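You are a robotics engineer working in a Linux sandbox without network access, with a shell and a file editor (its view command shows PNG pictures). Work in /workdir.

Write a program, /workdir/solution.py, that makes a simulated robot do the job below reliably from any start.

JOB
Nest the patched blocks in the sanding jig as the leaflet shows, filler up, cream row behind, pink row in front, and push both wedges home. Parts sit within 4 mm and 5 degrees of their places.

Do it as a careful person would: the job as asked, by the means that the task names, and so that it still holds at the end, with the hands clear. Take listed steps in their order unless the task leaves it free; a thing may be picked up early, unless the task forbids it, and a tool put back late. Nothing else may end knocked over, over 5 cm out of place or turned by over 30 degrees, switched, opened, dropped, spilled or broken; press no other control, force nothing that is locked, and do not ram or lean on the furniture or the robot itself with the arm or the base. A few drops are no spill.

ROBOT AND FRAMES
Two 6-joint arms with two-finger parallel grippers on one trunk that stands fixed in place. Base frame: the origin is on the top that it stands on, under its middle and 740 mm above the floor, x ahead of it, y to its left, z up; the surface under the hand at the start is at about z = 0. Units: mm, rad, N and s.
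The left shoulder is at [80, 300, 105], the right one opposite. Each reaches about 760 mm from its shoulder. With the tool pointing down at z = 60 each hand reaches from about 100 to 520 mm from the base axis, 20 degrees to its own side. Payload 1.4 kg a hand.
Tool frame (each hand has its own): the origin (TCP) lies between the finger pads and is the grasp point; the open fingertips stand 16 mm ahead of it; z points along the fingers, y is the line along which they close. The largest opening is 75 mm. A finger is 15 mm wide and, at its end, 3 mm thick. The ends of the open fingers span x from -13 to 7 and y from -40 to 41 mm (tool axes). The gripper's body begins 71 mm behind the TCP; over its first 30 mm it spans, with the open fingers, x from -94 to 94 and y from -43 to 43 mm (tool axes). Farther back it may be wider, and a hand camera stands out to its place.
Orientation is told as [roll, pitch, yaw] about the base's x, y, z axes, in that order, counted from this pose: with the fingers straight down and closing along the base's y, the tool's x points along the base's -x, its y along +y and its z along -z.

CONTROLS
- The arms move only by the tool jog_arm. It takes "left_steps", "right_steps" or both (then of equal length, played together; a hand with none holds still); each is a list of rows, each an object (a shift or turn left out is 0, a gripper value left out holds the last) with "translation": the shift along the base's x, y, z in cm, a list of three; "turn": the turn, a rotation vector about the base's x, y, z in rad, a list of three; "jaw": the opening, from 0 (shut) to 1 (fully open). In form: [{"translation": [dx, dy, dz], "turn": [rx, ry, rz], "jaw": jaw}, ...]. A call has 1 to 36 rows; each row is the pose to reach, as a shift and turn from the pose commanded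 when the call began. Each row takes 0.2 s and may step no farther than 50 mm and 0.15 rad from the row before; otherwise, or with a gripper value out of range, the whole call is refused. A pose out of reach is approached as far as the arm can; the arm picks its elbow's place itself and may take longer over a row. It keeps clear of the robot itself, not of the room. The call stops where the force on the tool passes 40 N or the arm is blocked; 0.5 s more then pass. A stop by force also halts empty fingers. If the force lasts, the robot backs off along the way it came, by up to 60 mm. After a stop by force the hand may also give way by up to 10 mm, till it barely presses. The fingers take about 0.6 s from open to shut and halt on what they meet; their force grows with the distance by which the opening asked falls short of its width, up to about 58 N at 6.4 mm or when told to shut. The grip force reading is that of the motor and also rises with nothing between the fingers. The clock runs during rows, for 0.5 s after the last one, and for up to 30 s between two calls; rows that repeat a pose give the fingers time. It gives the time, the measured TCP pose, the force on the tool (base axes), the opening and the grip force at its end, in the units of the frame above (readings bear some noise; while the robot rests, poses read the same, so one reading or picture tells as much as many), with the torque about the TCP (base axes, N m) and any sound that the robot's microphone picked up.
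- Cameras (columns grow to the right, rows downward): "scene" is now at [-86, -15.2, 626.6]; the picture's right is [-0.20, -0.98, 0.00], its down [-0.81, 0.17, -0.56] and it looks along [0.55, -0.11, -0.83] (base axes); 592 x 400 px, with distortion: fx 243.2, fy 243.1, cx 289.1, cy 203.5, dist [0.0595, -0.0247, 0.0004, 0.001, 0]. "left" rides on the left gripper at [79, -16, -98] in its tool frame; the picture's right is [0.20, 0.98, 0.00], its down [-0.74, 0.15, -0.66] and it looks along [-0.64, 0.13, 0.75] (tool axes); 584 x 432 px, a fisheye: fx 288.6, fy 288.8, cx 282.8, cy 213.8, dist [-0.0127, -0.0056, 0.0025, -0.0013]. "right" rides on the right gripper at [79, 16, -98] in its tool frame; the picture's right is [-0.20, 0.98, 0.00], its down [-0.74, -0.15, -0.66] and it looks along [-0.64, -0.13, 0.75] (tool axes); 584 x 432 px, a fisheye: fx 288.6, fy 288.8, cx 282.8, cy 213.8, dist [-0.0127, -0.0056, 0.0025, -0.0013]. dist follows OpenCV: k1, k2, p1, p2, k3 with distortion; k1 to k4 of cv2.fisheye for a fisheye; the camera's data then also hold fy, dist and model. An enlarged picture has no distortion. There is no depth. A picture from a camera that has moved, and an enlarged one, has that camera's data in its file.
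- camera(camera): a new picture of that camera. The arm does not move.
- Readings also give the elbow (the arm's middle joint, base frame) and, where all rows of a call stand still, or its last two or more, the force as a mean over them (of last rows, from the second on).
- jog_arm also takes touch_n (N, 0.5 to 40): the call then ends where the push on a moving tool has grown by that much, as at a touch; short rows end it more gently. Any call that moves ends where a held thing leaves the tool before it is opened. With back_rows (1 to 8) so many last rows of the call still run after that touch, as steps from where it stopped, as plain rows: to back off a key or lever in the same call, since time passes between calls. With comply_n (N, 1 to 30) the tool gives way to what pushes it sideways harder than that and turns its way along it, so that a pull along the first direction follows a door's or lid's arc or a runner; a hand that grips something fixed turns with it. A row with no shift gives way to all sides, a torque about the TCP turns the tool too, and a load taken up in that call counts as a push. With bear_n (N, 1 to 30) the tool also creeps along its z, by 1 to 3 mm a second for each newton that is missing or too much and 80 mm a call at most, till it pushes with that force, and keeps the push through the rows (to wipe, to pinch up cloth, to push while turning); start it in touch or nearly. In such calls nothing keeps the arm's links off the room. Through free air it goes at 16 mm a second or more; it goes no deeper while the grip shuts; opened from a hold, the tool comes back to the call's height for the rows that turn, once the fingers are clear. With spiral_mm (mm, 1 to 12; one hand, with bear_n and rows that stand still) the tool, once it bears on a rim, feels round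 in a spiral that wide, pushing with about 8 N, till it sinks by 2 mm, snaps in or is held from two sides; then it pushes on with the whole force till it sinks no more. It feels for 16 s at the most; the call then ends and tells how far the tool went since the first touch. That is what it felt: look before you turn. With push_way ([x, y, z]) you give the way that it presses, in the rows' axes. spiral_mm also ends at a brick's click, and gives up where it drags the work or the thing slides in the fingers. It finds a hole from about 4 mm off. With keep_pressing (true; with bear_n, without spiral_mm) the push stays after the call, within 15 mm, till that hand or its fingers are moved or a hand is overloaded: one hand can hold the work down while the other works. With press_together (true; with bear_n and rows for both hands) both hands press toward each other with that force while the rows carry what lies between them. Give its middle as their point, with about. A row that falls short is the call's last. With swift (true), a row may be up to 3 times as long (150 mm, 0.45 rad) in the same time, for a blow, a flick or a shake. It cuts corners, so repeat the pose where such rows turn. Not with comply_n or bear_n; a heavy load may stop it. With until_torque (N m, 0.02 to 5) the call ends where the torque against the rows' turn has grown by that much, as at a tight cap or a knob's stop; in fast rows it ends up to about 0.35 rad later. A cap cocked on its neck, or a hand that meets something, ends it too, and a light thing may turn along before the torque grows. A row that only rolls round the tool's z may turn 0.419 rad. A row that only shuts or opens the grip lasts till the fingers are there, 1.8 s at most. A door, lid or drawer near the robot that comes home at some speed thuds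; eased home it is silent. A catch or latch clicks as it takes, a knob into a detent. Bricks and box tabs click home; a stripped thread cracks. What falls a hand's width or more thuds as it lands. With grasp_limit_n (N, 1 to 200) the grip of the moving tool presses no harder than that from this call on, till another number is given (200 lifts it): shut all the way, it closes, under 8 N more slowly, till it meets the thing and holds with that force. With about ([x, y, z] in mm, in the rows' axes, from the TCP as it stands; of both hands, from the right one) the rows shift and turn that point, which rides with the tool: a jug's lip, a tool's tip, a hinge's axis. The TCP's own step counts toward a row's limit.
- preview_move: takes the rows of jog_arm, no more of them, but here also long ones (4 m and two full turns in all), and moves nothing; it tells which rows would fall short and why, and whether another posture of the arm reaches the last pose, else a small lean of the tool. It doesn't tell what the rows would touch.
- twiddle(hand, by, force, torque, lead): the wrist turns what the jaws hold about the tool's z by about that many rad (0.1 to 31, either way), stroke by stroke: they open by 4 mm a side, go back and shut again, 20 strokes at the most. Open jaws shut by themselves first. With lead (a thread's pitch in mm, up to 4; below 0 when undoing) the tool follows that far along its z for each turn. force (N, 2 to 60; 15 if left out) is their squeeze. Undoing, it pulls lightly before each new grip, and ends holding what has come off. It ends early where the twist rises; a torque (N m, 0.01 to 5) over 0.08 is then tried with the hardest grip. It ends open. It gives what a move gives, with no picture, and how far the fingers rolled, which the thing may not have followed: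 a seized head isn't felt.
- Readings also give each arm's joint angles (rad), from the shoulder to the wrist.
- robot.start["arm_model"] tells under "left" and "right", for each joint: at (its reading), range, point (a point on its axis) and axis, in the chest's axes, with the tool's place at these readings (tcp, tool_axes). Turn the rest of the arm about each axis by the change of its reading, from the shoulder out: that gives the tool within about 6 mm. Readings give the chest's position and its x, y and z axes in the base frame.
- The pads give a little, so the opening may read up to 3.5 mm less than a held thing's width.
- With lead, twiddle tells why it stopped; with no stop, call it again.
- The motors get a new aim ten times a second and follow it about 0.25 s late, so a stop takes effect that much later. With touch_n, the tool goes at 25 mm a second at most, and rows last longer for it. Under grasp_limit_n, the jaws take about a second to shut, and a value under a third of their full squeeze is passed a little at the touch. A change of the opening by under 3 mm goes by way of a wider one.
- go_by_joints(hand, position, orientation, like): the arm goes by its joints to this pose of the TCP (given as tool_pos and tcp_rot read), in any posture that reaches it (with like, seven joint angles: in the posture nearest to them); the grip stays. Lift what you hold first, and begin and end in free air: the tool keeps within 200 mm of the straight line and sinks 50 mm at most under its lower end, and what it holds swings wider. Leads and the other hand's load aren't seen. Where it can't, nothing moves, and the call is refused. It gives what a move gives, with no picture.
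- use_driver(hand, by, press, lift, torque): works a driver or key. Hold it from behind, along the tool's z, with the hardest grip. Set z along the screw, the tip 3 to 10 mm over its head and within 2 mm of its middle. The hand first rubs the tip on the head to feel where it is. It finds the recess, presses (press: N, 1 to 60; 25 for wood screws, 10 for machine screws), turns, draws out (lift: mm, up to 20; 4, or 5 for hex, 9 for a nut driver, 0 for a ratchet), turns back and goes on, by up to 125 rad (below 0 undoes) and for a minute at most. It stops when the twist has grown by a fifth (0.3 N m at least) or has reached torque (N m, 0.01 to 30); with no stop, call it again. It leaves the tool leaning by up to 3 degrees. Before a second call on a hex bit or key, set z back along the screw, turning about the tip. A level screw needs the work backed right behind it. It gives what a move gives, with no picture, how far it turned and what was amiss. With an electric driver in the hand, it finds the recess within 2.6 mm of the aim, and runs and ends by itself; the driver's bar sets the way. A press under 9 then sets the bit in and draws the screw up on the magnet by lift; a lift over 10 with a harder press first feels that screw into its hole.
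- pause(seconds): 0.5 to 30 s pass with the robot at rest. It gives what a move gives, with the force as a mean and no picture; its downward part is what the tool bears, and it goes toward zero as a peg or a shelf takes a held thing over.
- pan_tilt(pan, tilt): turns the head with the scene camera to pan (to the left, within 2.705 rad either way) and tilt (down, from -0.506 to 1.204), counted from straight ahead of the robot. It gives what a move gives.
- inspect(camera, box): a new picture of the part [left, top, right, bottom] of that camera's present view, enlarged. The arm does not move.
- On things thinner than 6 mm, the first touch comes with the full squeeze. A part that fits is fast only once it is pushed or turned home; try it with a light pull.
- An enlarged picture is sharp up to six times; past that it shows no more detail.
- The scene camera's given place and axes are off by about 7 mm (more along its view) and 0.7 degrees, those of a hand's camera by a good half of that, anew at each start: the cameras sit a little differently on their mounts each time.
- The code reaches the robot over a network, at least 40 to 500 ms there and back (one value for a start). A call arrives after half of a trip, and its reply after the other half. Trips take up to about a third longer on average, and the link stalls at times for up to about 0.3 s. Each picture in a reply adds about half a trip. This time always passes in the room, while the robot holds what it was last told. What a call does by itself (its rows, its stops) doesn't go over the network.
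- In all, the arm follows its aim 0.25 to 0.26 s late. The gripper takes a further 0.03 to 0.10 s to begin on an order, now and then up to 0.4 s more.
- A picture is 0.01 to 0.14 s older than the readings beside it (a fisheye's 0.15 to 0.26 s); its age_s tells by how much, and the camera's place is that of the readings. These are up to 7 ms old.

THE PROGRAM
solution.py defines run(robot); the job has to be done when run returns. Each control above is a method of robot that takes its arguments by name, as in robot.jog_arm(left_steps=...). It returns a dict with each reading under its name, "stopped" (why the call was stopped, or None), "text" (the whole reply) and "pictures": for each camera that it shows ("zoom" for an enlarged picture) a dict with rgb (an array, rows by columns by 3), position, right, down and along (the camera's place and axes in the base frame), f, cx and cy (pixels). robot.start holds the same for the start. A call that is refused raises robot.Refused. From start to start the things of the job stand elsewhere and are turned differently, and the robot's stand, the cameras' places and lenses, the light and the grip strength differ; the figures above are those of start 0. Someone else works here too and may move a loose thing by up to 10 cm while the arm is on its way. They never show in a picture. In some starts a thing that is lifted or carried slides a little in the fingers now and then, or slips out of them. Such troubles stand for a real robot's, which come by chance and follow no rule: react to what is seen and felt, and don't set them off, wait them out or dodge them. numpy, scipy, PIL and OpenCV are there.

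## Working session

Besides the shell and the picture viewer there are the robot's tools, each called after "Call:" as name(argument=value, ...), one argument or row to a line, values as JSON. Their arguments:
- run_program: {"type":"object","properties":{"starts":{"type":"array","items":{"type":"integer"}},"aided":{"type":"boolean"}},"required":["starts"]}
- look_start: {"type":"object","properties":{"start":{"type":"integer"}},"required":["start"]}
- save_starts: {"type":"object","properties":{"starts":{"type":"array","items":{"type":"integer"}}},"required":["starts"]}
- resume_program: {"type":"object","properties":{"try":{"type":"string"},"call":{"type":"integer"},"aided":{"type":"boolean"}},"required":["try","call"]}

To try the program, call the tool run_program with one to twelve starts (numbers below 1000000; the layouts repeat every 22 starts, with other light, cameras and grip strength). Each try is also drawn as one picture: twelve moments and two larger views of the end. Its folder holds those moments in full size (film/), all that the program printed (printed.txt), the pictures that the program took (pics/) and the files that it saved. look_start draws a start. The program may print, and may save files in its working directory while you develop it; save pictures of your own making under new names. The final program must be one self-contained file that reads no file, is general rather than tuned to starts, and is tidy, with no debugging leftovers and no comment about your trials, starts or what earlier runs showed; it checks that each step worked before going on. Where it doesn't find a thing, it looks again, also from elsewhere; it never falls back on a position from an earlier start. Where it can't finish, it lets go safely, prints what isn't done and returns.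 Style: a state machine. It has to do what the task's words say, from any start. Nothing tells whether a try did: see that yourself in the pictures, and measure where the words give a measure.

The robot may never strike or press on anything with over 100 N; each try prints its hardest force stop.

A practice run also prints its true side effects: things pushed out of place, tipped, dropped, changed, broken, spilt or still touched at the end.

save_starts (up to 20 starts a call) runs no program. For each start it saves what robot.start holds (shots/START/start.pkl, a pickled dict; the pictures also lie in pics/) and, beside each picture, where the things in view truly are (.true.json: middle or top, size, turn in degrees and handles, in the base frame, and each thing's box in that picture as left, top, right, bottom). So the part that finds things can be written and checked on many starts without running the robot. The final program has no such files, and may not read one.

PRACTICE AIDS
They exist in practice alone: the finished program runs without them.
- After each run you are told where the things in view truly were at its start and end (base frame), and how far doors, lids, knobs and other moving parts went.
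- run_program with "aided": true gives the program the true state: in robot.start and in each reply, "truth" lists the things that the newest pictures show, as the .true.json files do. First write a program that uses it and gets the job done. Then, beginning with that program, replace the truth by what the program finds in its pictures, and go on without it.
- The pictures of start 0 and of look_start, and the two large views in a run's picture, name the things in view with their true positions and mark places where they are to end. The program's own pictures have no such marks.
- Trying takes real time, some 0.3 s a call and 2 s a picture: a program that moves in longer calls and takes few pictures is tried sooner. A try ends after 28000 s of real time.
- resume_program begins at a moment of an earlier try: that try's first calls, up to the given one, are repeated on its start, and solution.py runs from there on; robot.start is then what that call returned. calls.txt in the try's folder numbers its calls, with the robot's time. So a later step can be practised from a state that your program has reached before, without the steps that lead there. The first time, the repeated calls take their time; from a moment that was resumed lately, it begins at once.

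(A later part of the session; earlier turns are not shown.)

```bash
cd /workdir && ls && wc -l src/*.py && cat build.py && cat devhead.py
```

```text
back0.pkl
build.py
data0.py
devbase.py
devhead.py
dv.py
ed1.py
held.pkl
kin.py
kin0.py
lay
loc0.pkl
loc1.pkl
mont.py
old
p1.py
p2.py
p3.py
p4.py
p5.py
p6.py
pics
runs
shots
solution.py
src
st
start0
sub.py
t0.py
t_a.py
t_aim.py
t_back.py
t_back2.py
t_back3.py
t_canput.py
t_drop.py
t_ends.py
t_heldb.py
t_helddump.py
t_jig.py
t_kin.py
t_lag.py
t_lays.py
t_loc.py
t_locb.py
t_locdump.py
t_mast.py
t_mast2.py
t_mast3.py
t_mast4.py
t_over.py
t_over2.py
t_plan.py
t_probe.py
t_probe2.py
t_prof.py
t_reach.py
t_route.py
t_seat.py
t_sh.py
t_short.py
t_show.py
t_state.py
t_stop.py
t_strk.py
t_stroke.py
t_sv.py
t_sv1.py
t_top.py
t_under.py
t_x.py
t_y.py
tr.py
v
vis0.py
   256 src/a_geom.py
   195 src/b_model.py
   236 src/c_view.py
   201 src/d_find.py
   269 src/e_arm.py
   329 src/f_scene.py
   540 src/g_plan.py
   369 src/h_job.py
    11 src/z_collect.py
    20 src/z_probe.py
     4 src/z_tip.py
  2430 total
"""python3 build.py dev|final [last module] -> solution.py"""
import sys,glob,re,os
def build(mode,extra=None):
    files=sorted(f for f in glob.glob('/workdir/src/[a-y]_*.py'))+([f'/workdir/src/{extra}.py'] if extra else [])
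    out=[]
    for f in files:
        t=open(f).read();t=re.sub(r'^from [a-z]_\w+ import \*\n+','',t,flags=re.M)
        if mode=='final': t=re.sub(r'^.*#dev\n','',t,flags=re.M)
        out.append(t.strip('\n'))
    text='\n\n\n'.join(out)+'\n'
    if mode=='final': return (open('/workdir/src/head.txt').read() if os.path.exists('/workdir/src/head.txt') else '')+text
    return open('/workdir/devhead.py').read()+text+'\n_main = run\ndef run(robot): _dev_run(robot, _main)\n'
if __name__=='__main__':
    t=build(*sys.argv[1:]);compile(t,'solution.py','exec');open('/workdir/solution.py','w').write(t);print(len(t.splitlines()),'lines')
import pickle as _pickle, time as _time, traceback as _tb
import numpy as np
U = np.array([1, 1, 1, 57.3, 57.3, 57.3])
np.set_printoptions(precision=2, suppress=True, linewidth=220)
_TRACE, _LOG = [], []
def xyw(p): return np.array([p[0, 3], p[1, 3], np.degrees(np.arctan2(p[1, 0], p[0, 0]))])
def trace(*a):
    _TRACE.append(f"[{len(_LOG) - 1}] " + " ".join(f"{x:.2f}" if isinstance(x, float) else str(x) for x in a))
    if _ECHO: _ECHO[0](_TRACE[-1])
_ECHO, _CAP = [], [3000]
def _strip(r):
    d = {k: v for k, v in r.items() if k != "pictures"}
    d["pictures"] = {c: {k: v for k, v in p.items() if k != "rgb"} for c, p in r.get("pictures", {}).items()}
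    return d
class _Logged:
    def __init__(s, robot):
        s._r, s.start, s.Refused = robot, robot.start, robot.Refused
        _LOG.append(("start", {}, _strip(robot.start), _time.time(), _time.process_time()))
    def __getattr__(s, name):
        def call(**k):
            if _time.time() - _LOG[0][3] > _CAP[0]: raise RuntimeError("real time cap")
            try: r = getattr(s._r, name)(**k)
            except s.Refused as e:
                _LOG.append((name, k, {"refused": str(e), "pictures": {}}, _time.time(), _time.process_time())); raise
            _LOG.append((name, k, _strip(r), _time.time(), _time.process_time()))
            return r
        return call
def _dev_run(robot, main):
    try: main(_Logged(robot))
    except Exception: trace(_tb.format_exc()); print(_tb.format_exc()[-600:])
    finally:
        _pickle.dump(_LOG, open("log.pkl", "wb")); open("trace.txt", "w").write("\n".join(_TRACE) + "\n")
        print("calls", len(_LOG), "real", round(_time.time() - _LOG[0][3]), "cpu", round(_time.process_time() - _LOG[0][4]))
```

```bash
cd /workdir && cat src/a_geom.py src/b_model.py src/c_view.py
```

```text
import re
from contextlib import suppress
from copy import copy
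from functools import cache, cached_property
from itertools import product

import cv2
import numpy as np
from scipy.optimize import linear_sum_assignment
from scipy.spatial import ConvexHull
from scipy.spatial.transform import Rotation

DEG = np.pi / 180


# ---------------------------------------------------------------- poses (4 x 4, mm)

def shift(x=0.0, y=0.0, z=0.0):
    pose = np.eye(4)
    pose[:3, 3] = x, y, z
    return pose


def turn(x=0.0, y=0.0, z=0.0):
    """The turn by the rotation vector (x, y, z)."""
    pose = np.eye(4)
    pose[:3, :3] = cv2.Rodrigues(np.array([x, y, z], float))[0]
    return pose


def planar(x, y, yaw, z=0.0):
    return shift(x, y, z) @ turn(z=yaw)


def inverse(pose):
    back = np.eye(4)
    back[:3, :3] = pose[:3, :3].T
    back[:3, 3] = -pose[:3, :3].T @ pose[:3, 3]
    return back


def apply(pose, points):
    return np.asarray(points, float) @ pose[:3, :3].T + pose[:3, 3]


def swept(poses, points):
    """The points at each of many poses, all in one list."""
    poses = np.asarray(poses)
    return (points @ poses[:, :3, :3].transpose(0, 2, 1) + poses[:, None, :3, 3]).reshape(-1, 3)


def nudged(pose, step):
    """The pose shifted by step[:3] and turned about its own origin by step[3:] (outer axes)."""
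    new = turn(*step[3:]) @ pose
    new[:3, 3] = pose[:3, 3] + step[:3]
    return new


def step_between(old, new):
    """The step that nudges old to new."""
    rotvec = Rotation.from_matrix(new[:3, :3] @ old[:3, :3].T).as_rotvec()
    return np.r_[new[:3, 3] - old[:3, 3], rotvec]


def apart(a, b):
    """The distance and the angle between two poses."""
    step = step_between(a, b)
    return np.linalg.norm(step[:3]), np.linalg.norm(step[3:])


def lever(offset):
    """Takes a body's step at one point to its step at a point that far off."""
    matrix = np.eye(6)
    matrix[:3, 3:] = np.cross(np.eye(3), offset).T
    return matrix


def line(a, b, pitch):
    """Poses from a (left out) to b, at most pitch mm apart; a turn counts at 300 mm a radian."""
    step = step_between(a, b)
    count = int(max(np.linalg.norm(step[:3]), 300 * np.linalg.norm(step[3:])) / pitch) + 1
    return [nudged(a, step * (k + 1) / count) for k in range(count)]


def raised(pose, height):
    return shift(z=height) @ pose


def yaw_of(pose):
    return np.arctan2(pose[1, 0], pose[0, 0])


def tilt_of(pose):
    return np.arccos(min(1.0, pose[2, 2]))


def levelled(pose, z):
    return planar(pose[0, 3], pose[1, 3], yaw_of(pose), z)


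def at_most(vector, length):
    return vector * min(1.0, length / max(np.linalg.norm(vector), 1e-9))


def spread(mm_xy, mm_z, deg_tilt, deg_yaw):
    """A covariance of pose steps."""
    return np.diag(np.square([mm_xy, mm_xy, mm_z, deg_tilt * DEG, deg_tilt * DEG, deg_yaw * DEG]) + 1e-12)


def draws(covariance, count):
    """Trial steps that cover a covariance, the first of them being none."""
    unit = np.random.default_rng(0).normal(size=(count, 6))
    unit[0] = 0
    return unit @ np.linalg.cholesky(covariance).T


def lattice(*axes):
    """All combinations of the values on the axes, one to a row."""
    return np.stack(np.meshgrid(*axes, indexing="ij"), -1).reshape(-1, len(axes)).astype(float)


# ---------------------------------------------------------------- shapes

def box(x0, x1, y0, y1):
    return [(x0, y0), (x1, y0), (x1, y1), (x0, y1)]


def prism(outline, z0, z1):
    return np.array([[(x, y, z) for x, y in outline] for z in (z0, z1)], float)


class Shape:
    """Convex solids, each a lower and an upper ring of corners, with samples along their edges.

    Plain solids have no samples. Ovals (pose, long radius, short radius) are marks on the faces.
    """

    def __init__(self, solids, plain=(), ovals=(), pitch=2.5, upright=None):
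        self.solids, self.ovals, self.pitch = list(solids) + list(plain), ovals, pitch
        self.upright, self.is_upright = upright or self, upright is None
        self.faces = [np.unique(ConvexHull(s.reshape(-1, 3)).equations.round(6), axis=0)
                      for s in self.solids]
        self.corners = np.concatenate([s.reshape(-1, 3) for s in self.solids])
        self.low, self.high = self.corners.min(0), self.corners.max(0)
        self.height = self.high[2]
        self.radius = np.linalg.norm(self.corners, axis=1).max()
        rows = []
        for k, solid in enumerate(solids):
            own = np.concatenate(list(self._edges(solid, pitch)))
            for faces in self.faces[:k] + self.faces[k + 1:len(solids)]:
                own = own[(own[:, :3] @ faces[:, :3].T + faces[:, 3]).max(1) > 0.7]
            rows.append(own)
        self.rim = np.concatenate(rows)[:, :3]
        for pose, a, b in ovals:
            t = np.linspace(0, 2 * np.pi, int(2 * (a + b)), endpoint=False)[:, None]
            c, s, (x, y, z, middle) = np.cos(t), np.sin(t), pose[:3].T
            rows.append(np.hstack([middle + a * c * x + b * s * y, b * c * y - a * s * x,
                                   np.tile(np.r_[z, z, 0.6], (len(t), 1))]))
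        rows = np.concatenate(rows)
        self.points = rows[:, :3]
        self.tangents = rows[:, 3:6] / np.linalg.norm(rows[:, 3:6], axis=1, keepdims=True)
        self.sides = rows[:, 6:12].reshape(-1, 2, 3)
        self.weights = rows[:, 12]

    @staticmethod
    def _edges(solid, pitch):
        low, high = solid
        count, middle = len(low), solid.mean((0, 1))

        def normal(a, b, on_face):
            n = np.cross(a, b)
            return n / np.linalg.norm(n) * np.sign(n @ (on_face - middle))

        walls = [normal(high[(i + 1) % count] - low[i], high[i] - low[(i + 1) % count],
                        solid[:, [i, (i + 1) % count]].mean((0, 1))) for i in range(count)]
        foot, top = (normal(r[2] - r[0], r[3] - r[1], r.mean(0)) for r in solid)
        for i in range(count):
            j = (i + 1) % count
            for a, b, n1, n2 in ((high[i], high[j], top, walls[i]), (low[i], high[i], walls[i - 1], walls[i]),
                                 (low[i], low[j], foot, walls[i])):
                weight = (1.0, 0.7, 0.3)[sum(end[2] < solid[..., 2].min() + 0.5 for end in (a, b))]
                n = max(1, int(np.linalg.norm(b - a) / pitch))
                at = a + (b - a) * ((np.arange(n) + 0.5) / n)[:, None]
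                yield np.hstack([at, np.tile(np.r_[b - a, n1, n2, weight], (n, 1))])

    @cached_property
    def skin(self):
        """Points all over the solids' faces."""
        points = []
        for low, high in self.solids:
            lengths = np.linalg.norm([low[1] - low[0], low[3] - low[0], high[0] - low[0]], axis=1)
            shares = lattice(*[np.linspace(0, 1, int(length / max(self.pitch, 6)) + 2) for length in lengths])
            a, b, c = shares[(shares % 1 == 0).any(1)].T[..., None]
            ring = (1 - c[:, None]) * low + c[:, None] * high
            near, far = (1 - a) * ring[:, 0] + a * ring[:, 1], (1 - a) * ring[:, 3] + a * ring[:, 2]
            points.append((1 - b) * near + b * far)
        return np.concatenate(points)

    @cached_property
    def foot(self):
        """Some points along the outline, a little above what the shape stands on."""
        return self.rim[self.rim[:, 2] < self.low[2] + 0.5][::3] + [0, 0, 4]

    @cached_property
    def inside(self):
        """Points that fill the shape's section at half its height."""
        points = lattice(*[np.arange(self.low[k] + 1, self.high[k], 3) for k in (0, 1)], [self.height / 2])
        return points[self.gap(points) < 0]

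    def gap(self, points):
        """A lower bound of each point's distance from the shape; below 0 inside it."""
        return np.min([(points @ f[:, :3].T + f[:, 3]).max(-1) for f in self.faces], axis=0)

    def hides(self, eye, points):
        """Which points lie behind the shape as seen from the eye (all in the shape's frame)."""
        hidden = np.zeros(len(points), bool)
        for faces in self.faces:
            start = faces[:, :3] @ eye + faces[:, 3] + 0.2
            drop = start - (points @ faces[:, :3].T + faces[:, 3] + 0.2)
            cross = start / np.where(np.abs(drop) < 1e-9, 1e-9, drop)
            enter = np.where(drop > -1e-9, cross, 0).max(1)
            leave = np.where(drop <= -1e-9, cross, 1).min(1)
            hidden |= np.maximum(enter, 0) < np.minimum(leave, 1)
        return hidden


class Thing:
    def __init__(self, kind, shape, pose, redness=0.0):
        self.kind, self.shape, self.pose, self.redness = kind, shape, pose, redness

    def at(self, pose):
        return Thing(self.kind, self.shape, pose, self.redness)

    def skin(self):
        return apply(self.pose, self.shape.skin)

    def gap(self, points):
        return self.shape.gap(apply(inverse(self.pose), points))

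    def least_gap(self, points, limit):
        """The least distance of the points from the thing, if it is under the limit."""
        local = apply(inverse(self.pose), points)
        near = local[((local > self.shape.low - limit) & (local < self.shape.high + limit)).all(1)]
        return min(limit, self.shape.gap(near).min()) if len(near) else limit


def clearance(points, things, limit):
    """The least distance of the points from all the things, up to the limit."""
    points = points[np.argsort(points[:, 2])]
    low, high, least = points.min(0) - limit, points.max(0) + limit, limit
    for thing in things:
        corners = apply(thing.pose, thing.shape.corners)
        if (corners.max(0) > low).all() and (corners.min(0) < high).all():
            below = np.searchsorted(points[:, 2], corners[:, 2].max() + limit)
            least = min(least, thing.least_gap(points[:below], limit))
    return least
from a_geom import *


# ---------------------------------------------------------------- the parts and the jig

FOOT = 1.0      # lower edges are eased, so they show this much above what they stand on
BOARD = 18.0    # top of the jig's board
FENCE = 32.0    # top of its fence, rails, teeth and cleats
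FILLER = planar(-13, -7, 20 * DEG, 31)      # the patch on a block's top

BLOCK = Shape([prism([(-41.9, -17.9), (41.9, -17.9), (7, 17.9), (-7, 17.9)], FOOT, 31)],
              ovals=[(shift(10.5, 3, 31), 3.9, 3.9), (FILLER, 6.5, 4.5)])
BAR = Shape([prism(box(-171, 171, -10, 10), FOOT, 20)], pitch=3)
WEDGE = Shape([prism([(-50, 19), (-50, 7), (34, -7), (34, 19)], FOOT, 24), prism(box(34, 50, -19, 19), FOOT, 24)])
SHAPES = {"cream": BLOCK, "pink": BLOCK, "bar": BAR, "wedge": WEDGE}
NAMES = {"cream": "cream block", "pink": "pink block", "bar": "bar", "wedge": "wedge"}
COUNTS = {"cream": 6, "pink": 6, "bar": 2, "wedge": 2}


def overturned(shape, x, yaws, roll_over):
    """The shape on each of its sides and on its top, with the origin under the point x along it.

    A quarter turn about its own x axis brings each of these nearer to upright.
    """
    for axes in [turn(x=-np.pi / 2) @ turn(z=yaw * DEG) for yaw in yaws] + [roll_over]:
        pose = axes @ shift(-x, 0, -(FOOT + shape.height) / 2)
        pose = raised(pose, -apply(pose, shape.corners)[:, 2].min())
        yield Shape([apply(pose, solid) for solid in shape.solids], upright=shape,
                    ovals=[(pose @ mark, a, b) for mark, a, b in shape.ovals])


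OVERTURNED = {BLOCK: list(overturned(BLOCK, 0, (180, 45.73, -45.73, 0), turn(y=np.pi))),
              WEDGE: list(overturned(WEDGE, 42, (0, 197.2), turn(x=np.pi))), BAR: []}


def jig_shape():
    """The origin lies on the table under the middle of the fence's face; x is back, y is left."""
    outlines = [box(0, 20, -190, 190), box(-107, 0, 172, 190), box(-107, 0, -190, -172)]
    for a, b in ((-2.3, -34), (-58.2, -90.1)):
        outlines += [[(a, 172), (a, 165), (b, 134.2), (b, 172)], [(a, -172), (a, -134.2), (b, -165.1), (b, -172)]]
    for left, right in ((125, 65), (-45, -105)):
        outlines.append([(-158.2, left), (-127.5, left), (-137.5, right), (-158.2, right)])
    screws = [(10.3, y) for y in (-160, 0, 160)] + [(-148, y) for y in (112, 78, -58, -92)]
    return Shape([prism(outline, BOARD + FOOT, FENCE) for outline in outlines],
                 plain=[prism(box(-185, 24, -199, 199), 0, BOARD)],
                 ovals=[(shift(x, y, FENCE), 4, 4) for x, y in screws], pitch=3)


def leaflet_shape():
    """The origin lies in the middle of the card's foot."""
    def slab(depth):
        return np.array([prism(box(0, depth, -210, 210), 0, 0)[0], prism(box(135, 137, -210, 210), 265, 265)[0]])

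    return Shape([slab(2)], plain=[slab(195)], pitch=8)


JIG, LEAFLET = jig_shape(), leaflet_shape()


class Place:
    """Where a part belongs in the jig's frame, where the hand lets go of it, and the way it is then pushed.

    The fingers hold the part aside of its middle, toward the jig's left, to stay off its neighbour.
    """

    def __init__(self, name, kind, x, y, yaw, offset=(0, 0), push=None, aside=0.0):
        self.name, self.kind, self.pose = name, kind, planar(x, y, yaw * DEG, BOARD)
        self.release, self.push, self.aside = shift(*offset) @ self.pose, push, aside * np.sign(yaw)


def row_of(kind, x, order):
    """The blocks are laid from both ends and a little outward, which leaves the last one more room."""
    joints = [k + 1 if k < order[-1] else k - 6 if k > order[-1] else 0 for k in range(6)]
    return [Place(f"{kind} block {k + 1} from the left", kind, x, 124.25 - 49.7 * k, -90 if k % 2 else 90,
                  (0, 0.4 * joints[k]), aside=-3.5 * np.sign(joints[k]) * (abs(joints[k]) > 1)) for k in order]


MIDDLE_BAR = Place("middle bar", "bar", -46, 0, 90, (-1.5, 0))
FRONT_BAR = Place("front bar", "bar", -102, 0, 90, (-11, 0), push=(1, 0))
CREAM_ROW, PINK_ROW = row_of("cream", -18, (0, 1, 5, 4, 3, 2)), row_of("pink", -74, (5, 4, 0, 1, 2, 3))
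WEDGES = [Place(f"{name} wedge", "wedge", -131, y, -90, (-9, -70), push=(0, 1))
          for name, y in (("left", 95), ("right", -75))]
PLACES = [MIDDLE_BAR] + CREAM_ROW + PINK_ROW + [FRONT_BAR] + WEDGES


# ---------------------------------------------------------------- the robot

SIDES = {"left": 1, "right": -1}
UPPER_ARM, FOREARM, CRANK, WRIST = 264.0, np.hypot(245, 60), np.arctan2(60, 245), 74.0
TCP_FROM_WRIST = np.array([44.0, 0.0, 166.25])
JOINT_LOW = np.array([-2.583, -1.536, 0.035, -1.536, 0.035, -2.059])
JOINT_HIGH = np.array([3.019, 2.059, 3.054, 1.536, 3.107, 2.059])
DOWN = np.diag([-1.0, 1.0, -1.0, 1.0])
TIP = 16.0      # the fingertips stand this far ahead of the TCP
WIDEST = 75.0


def arm_base(side):
    return np.array([60.0, 300.0 * side, 0.0])


def arm_frames(side, q):
    """The frames after each of the six joints."""
    waist = shift(*arm_base(side)) @ turn(z=-side * q[0])
    shoulder = waist @ shift(20, 0, 105) @ turn(y=q[1])
    elbow = shoulder @ shift(z=UPPER_ARM) @ turn(y=q[2])
    pitch = elbow @ shift(-60, 0, 245) @ turn(y=q[3] - np.pi)
    yaw = pitch @ shift(z=-WRIST) @ turn(x=side * (q[4] - np.pi / 2))
    return waist, shoulder, elbow, pitch, yaw, yaw @ turn(z=side * q[5])
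< truncated lines 366-403 >
...e or many polar places."""
    bearing, radius, z, twist, *lean = np.asarray(places, float).T
    tools = np.zeros(bearing.shape + (4, 4)) + DOWN
    axes = Rotation.from_rotvec(np.multiply.outer(bearing + twist, [0, 0, 1])) * Rotation.from_rotvec(
        np.transpose([*lean, 0 * z]))
    tools[..., :3, :3] = axes.as_matrix() @ DOWN[:3, :3]
    tools[..., :3, 3] = arm_base(side) + np.transpose([radius * np.cos(bearing), radius * np.sin(bearing), z])
    return tools


def finger_shape(sign):
    sections = [(5.9, -5.05, 0.1, 2.87, 16), (6, -17.5, 0.07, 5.32, 2.05),
                (6.2, -29.8, 0.9, 7.6, -11.5), (6.4, -54.65, 2.56, 18.96, -39.3)]
    rings = [[(near, sign * outer, z), (near, sign * inner, z), (far, sign * inner, z),
              (0.6 * far + 0.4 * near, sign * outer, z)] for near, far, inner, outer, z in sections]
    carriage = prism(box(-55, 7, sign * 1, sign * 27), -62, -38)
    shape = Shape([np.array([root, end]) for end, root in zip(rings, rings[1:])], plain=[carriage], pitch=2)
    shape.weights = np.where(shape.points[:, 2] > -36, 1.0, 0.0)
    return shape


def boxes(*bounds):
    return Shape([prism(box(*bound[:4]), *bound[4:]) for bound in bounds], pitch=20)


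FINGERS = {sign: finger_shape(sign) for sign in (1, -1)}
PALM = boxes((-94, 12, -43, 43, -101, -60), (-94, 12, -50, 50, -170, -101))
CAMERA_CASE = boxes((10, 98, -43, 43, -130, -71))
LINKS = [boxes((-38, 48, -38, 38, 0, 135)),
         boxes((-33, 33, -36, 36, -30, 190), (-42, 42, -48, 48, 190, 303)),
         boxes((-95, 35, -44, 44, -38, 100), (-95, -25, -40, 40, 100, 275)),
         boxes((-40, 40, -42, 42, -108, 33))]
MAST = boxes((-66, 66, -66, 66, 0, 55), (-55, 62, -58, 58, 55, 600))     # with the room that the arms leave it
STAND = [Thing("mast", MAST, shift(-60))] + [
    Thing("plinth", boxes((-42, 42, -105, 105, 0, 8)), shift(*arm_base(side))) for side in (1, -1)]
TABLE = Thing("table", boxes((-1000, 1200, -1200, 1200, -200, 0)), np.eye(4))
WALL = boxes((325, 600, -1000, 1000, 0, 900))       # in the jig's frame


def fingers_of(tool, opening):
    return [Thing("finger", FINGERS[sign], tool @ shift(y=sign * opening / 2)) for sign in (1, -1)]


def hand_of(tool, opening):
    return fingers_of(tool, opening) + [Thing("palm", PALM, tool), Thing("camera", CAMERA_CASE, tool)]


def links_of(side, q):
    return [Thing("link", shape, frame) for shape, frame in zip(LINKS, arm_frames(side, q))]
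from b_model import *


# ---------------------------------------------------------------- pictures and edge fitting

class View:
    """One picture with its lens, the camera's believed pose and a mask of what is of no use."""

    def __init__(self, picture, pose=None):
        self.rgb = np.ascontiguousarray(picture["rgb"])
        self.focal = np.array([picture["f"], picture.get("fy", picture["f"])], float)
        self.centre = np.array([picture["cx"], picture["cy"]], float)
        self.model, self.dist = picture.get("model"), picture.get("dist")
        self.told = np.eye(4)
        axes = np.array([picture["right"], picture["down"], picture["along"]], float).T
        self.told[:3, :3] = Rotation.from_matrix(axes).as_matrix()
        self.told[:3, 3] = picture["position"]
        self.pose = self.told if pose is None else pose
        self.smooth = cv2.GaussianBlur(self.rgb.astype(np.float32), (0, 0), 0.6)
        self.masked = np.zeros(self.rgb.shape[:2], np.uint8)
        if self.model == "fisheye":
            rim = cv2.morphologyEx((self.rgb.max(2) < 12).astype(np.uint8), cv2.MORPH_OPEN, np.ones((15, 15)))
            self.masked = cv2.dilate(rim, np.ones((13, 13)))
        self.masked[:2] = self.masked[-2:] = self.masked[:, :2] = self.masked[:, -2:] = 1

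    def project(self, points):
        local = (points - self.pose[:3, 3]) @ self.pose[:3, :3]
        k = self.dist
        if self.model == "fisheye":
            r = np.hypot(local[..., 0], local[..., 1]) + 1e-9
            t = np.minimum(np.arctan2(r, local[..., 2]), 1.6)
            s = t * t
            flat = local[..., :2] * (t * (1 + s * (k[0] + s * (k[1] + s * (k[2] + s * k[3])))) / r)[..., None]
        else:
            flat = local[..., :2] / np.maximum(local[..., 2:], 1e-3)
            if self.model == "radial":
                x, y = flat[..., 0], flat[..., 1]
                s = np.minimum(x * x + y * y, 2.6)
                gain = 1 + s * (k[0] + s * (k[1] + s * k[4]))
                flat = np.stack([x * gain + 2 * k[2] * x * y + k[3] * (s + 2 * x * x),
                                 y * gain + 2 * k[3] * x * y + k[2] * (s + 2 * y * y)], -1)
        return np.clip(flat * self.focal + self.centre, -9999, 9999)

    def usable(self, pixels):
        rows, cols = self.masked.shape
        at = np.rint(pixels).astype(int)
        return self.masked[np.clip(at[..., 1], 0, rows - 1), np.clip(at[..., 0], 0, cols - 1)] == 0

    def colours(self, pixels):
        """The picture's colours at an n x m array of pixels."""
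        at = pixels.astype(np.float32)
        return cv2.remap(self.smooth, at[..., 0], at[..., 1], cv2.INTER_LINEAR, borderMode=cv2.BORDER_REPLICATE)

    def cover(self, things):
        """The pixels that the things take up."""
        cover = np.zeros_like(self.masked)
        shares = np.linspace(0, 1, 9)[:, None, None, None]
        for thing in things:
            for solid in thing.shape.solids:
                corners = apply(thing.pose, solid.reshape(-1, 3))
                points = (corners + shares * (corners[:, None] - corners)).reshape(-1, 3)
                points = points[(points - self.pose[:3, 3]) @ self.pose[:3, 2] > 10]
                if len(points):
                    cv2.fillConvexPoly(cover, cv2.convexHull(np.rint(self.project(points)).astype(np.int32)), 1)
        return cover

    def mask_out(self, things, margin=3):
        self.masked |= cv2.dilate(self.cover(things), np.ones((2 * margin + 1,) * 2))

    def without(self, things):
        """The same view with the things masked out."""
        view = copy(self)
        view.masked = self.masked.copy()
        view.mask_out(things)
        return view

    def shows(self, points, things):
        """Which points are in the picture and not behind one of the things."""
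        eye, seen = self.pose[:3, 3], self.usable(self.project(points))
        for thing in things:
            rays, to = points[seen] - eye, thing.pose[:3, 3] - eye
            share = np.clip(rays @ to / (rays * rays).sum(1), 0, 1)
            near = np.flatnonzero(seen)[np.linalg.norm(to - rays * share[:, None], axis=1) < thing.shape.radius]
            if len(near):
                back = inverse(thing.pose)
                seen[near] = ~thing.shape.hides(apply(back, eye), apply(back, points[near]))
        return seen

    def edges(self, things, others=(), outline_only=False):
        """The edge samples of the things that show: points, tangents, weights, whose they are."""
        columns = []
        for k, thing in enumerate(things):
            shape = thing.shape
            sight = apply(inverse(thing.pose), self.pose[:3, 3]) - shape.points
            facing = np.einsum("nij,nj->ni", shape.sides, sight) / np.linalg.norm(sight, axis=1)[:, None]
            most, least = facing.max(1), facing.min(1)
            keep = (most > 0.12) & (shape.weights > 0) & ((least < 0) | (least > (2 if outline_only else 0.08)))
            columns.append((apply(thing.pose, shape.points[keep]), shape.tangents[keep] @ thing.pose[:3, :3].T,
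                            shape.weights[keep], np.full(keep.sum(), k)))
        columns = [np.concatenate(column) for column in zip(*columns)]
        seen = self.shows(columns[0], list(things) + [other for other in others if other not in things])
        return [column[seen] for column in columns]

    def trace(self, points, tangents):
        """Where edge samples lie in the picture, their normals there, and how much each counts."""
        pixels = self.project(points)
        along = self.project(points + 0.2 * tangents) - pixels
        length = np.linalg.norm(along, axis=1) + 1e-9
        return pixels, along[:, ::-1] * [-1, 1] / length[:, None], np.minimum(1, length / 0.15) * self.usable(pixels)

    def contrast(self, pixels, normals, reach, step=0.5):
        """Colour contrast across each edge sample, at offsets of up to reach pixels."""
        offsets = np.arange(-reach - 2 * step, reach + 2.01 * step, step)
        across = pixels[:, None] + normals[:, None] * offsets[:, None]
        along = normals[:, None, ::-1] * [-1, 1]
        profile = sum(self.colours(across + k * along) for k in (-1.2, 0, 1.2)) / 3
        change = profile[:, 2:] - profile[:, :-2]
        grey = change.mean(2, keepdims=True)
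        return offsets[1:-1], np.sqrt(3 * grey[..., 0] ** 2 + 4 * ((change - grey) ** 2).sum(2))

    def find_edges(self, pixels, normals, reach):
        """Offset and strength of the best edge near each sample."""
        offsets, strength = self.contrast(pixels, normals, reach)
        inner = strength[:, 1:-1]
        peak = (inner >= strength[:, :-2]) & (inner > strength[:, 2:])
        merit = peak * np.sqrt(inner) * np.exp(-0.9 * (offsets[1:-1] / reach) ** 2)
        rows, k = np.arange(len(pixels)), merit.argmax(1) + 1
        a, b, c = strength[rows, k - 1], strength[rows, k], strength[rows, k + 1]
        found = offsets[k] + 0.5 * np.clip(0.5 * (a - c) / np.minimum(a - 2 * b + c, -1e-6), -1, 1)
        return found, b * peak.any(1)

    def slopes(self, points, pixels, normals, about):
        """How each sample moves along its normal per step of its body about the given point."""
        grad = np.stack([((self.project(points + 0.05 * axis) - pixels) * normals).sum(1) / 0.05
                         for axis in np.eye(3)], 1)
        return np.hstack([grad, np.cross(points - about, grad)])

    def support(self, things, others=(), outline_only=False):
        """For each thing, the weight of its edges that the picture bears out and of all that show."""
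        points, tangents, weights, whose = self.edges(things, others, outline_only)
        if not len(points):
            return np.zeros((2, len(things)))
        pixels, normals, counts = self.trace(points, tangents)
        found, strength = self.find_edges(pixels, normals, 2.5)
        borne = (np.abs(found) < 1.2) & (strength > 5)
        return np.array([np.bincount(whose, weights * counts * share, len(things)) for share in (borne, 1)])


def agreement(views, things, others=(), outline_only=False):
    """The share of the things' visible edges that the views bear out, and their weight."""
    borne, shown = sum(view.support(things, others, outline_only) for view in views).sum(1)
    return borne / max(shown, 1e-6), shown


EDGE_NOISE = 1.2


def edge_equations(view, points, tangents, weights, about, reach):
    """Slopes, offsets and weights of the edge samples as they are found in the view."""
    if not len(points):
        return np.zeros((0, 6)), np.zeros(0), np.zeros(0)
    pixels, normals, counts = view.trace(points, tangents)
    found, strength = view.find_edges(pixels, normals, reach)
    return view.slopes(points, pixels, normals, about), found, weights * counts * np.clip((strength - 3) / 12, 0, 1)


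def refine(pose, prior, covariance, equations, reaches):
    """Robust fit of a pose to edges. equations(pose, reach, afresh) searches them in each round."""
    stiffness = np.linalg.inv(covariance)
    for k, reach in enumerate(reaches):
        rows = equations(pose, reach, k in (0, len(reaches) - 2))
        slopes, found, weights = (np.concatenate(column) for column in zip(*rows))
        off, step = step_between(prior, pose), np.zeros(6)
        for softness in (0.6, 0.3, 0.2):
            trust = weights / (1 + ((found - slopes @ step) / (softness * reach)) ** 2) ** 2 / EDGE_NOISE ** 2
            normal = slopes.T @ (slopes * trust[:, None]) + stiffness
            step = np.linalg.solve(normal, slopes.T @ (trust * found) - stiffness @ off)
        pose = nudged(pose, step)
    return pose, np.linalg.inv(normal)


def fit_thing(views, thing, others, covariance, reaches=(5, 3, 2, 2), prior=None):
    """Move the thing to where the views show it. Returns the covariance of its pose."""
    samples = {}

    def equations(pose, reach, afresh):
        thing.pose = pose
        for view in views if afresh else ():
            points, tangents, weights, _ = view.edges([thing], others)
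            samples[view] = apply(inverse(pose), points), tangents @ pose[:3, :3], weights
        return [edge_equations(view, apply(pose, points), tangents @ pose[:3, :3].T, weights, pose[:3, 3], reach)
                for view, (points, tangents, weights) in samples.items()]

    thing.pose, left = refine(thing.pose, thing.pose if prior is None else prior, covariance, equations, reaches)
    return left


def fit_camera(views, things, others, covariance, reaches=(5, 3, 2, 2), prior=None, outline_only=False):
    """Move the camera that took all the views to where they fit the things (one list for each view)."""
    samples = {}

    def equations(pose, reach, afresh):
        for view, own in zip(views, things):
            view.pose = pose
            if afresh:
                samples[view] = view.edges(own, others, outline_only)[:3]
        rows = [edge_equations(view, *samples[view], pose[:3, 3], reach) for view in views]
        return [(-slopes, found, weights) for slopes, found, weights in rows]

    start = views[0].pose
    pose, left = refine(start, start if prior is None else prior, covariance, equations, reaches)
    for view in views:
        view.pose = pose
    return left


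def best_steps(view, things, others, about, steps, count=1, blur=1.5, outline_only=False):
    """Of many trial steps of the things about a point, those that lay most edges on contrast."""
    points, tangents, weights, _ = view.edges(things, others, outline_only)
    if len(points) < 5:
        return np.zeros((1, 6))
    some = slice(None, None, 1 + len(points) // 400)
    pixels, normals, counts = view.trace(points[some], tangents[some])
    moves = view.slopes(points[some], pixels, normals, about).astype(np.float32) @ steps.T.astype(np.float32)
    reach = min(70, int(np.abs(moves).max()) + 2)
    offsets, strength = view.contrast(pixels, normals, reach, step=1.0)
    strength = np.sqrt(np.clip(strength - 4, 0, 50)).astype(np.float32)
    strength *= view.usable(pixels[:, None] + normals[:, None] * offsets[:, None])
    strength = cv2.GaussianBlur(strength, (int(blur * 3) * 2 + 1, 1), blur)
    at = np.clip(np.rint(moves - offsets[0]).astype(np.int32), 0, len(offsets) - 1)
    scores = (weights[some] * counts) @ np.take_along_axis(strength, at, 1)
    chosen = []
    while len(chosen) < count and scores.max() >= 0:
        chosen.append(scores.argmax())
        scores[np.abs(moves - moves[:, chosen[-1:]]).mean(0) < 2 * blur] = -1
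    return steps[chosen]
```

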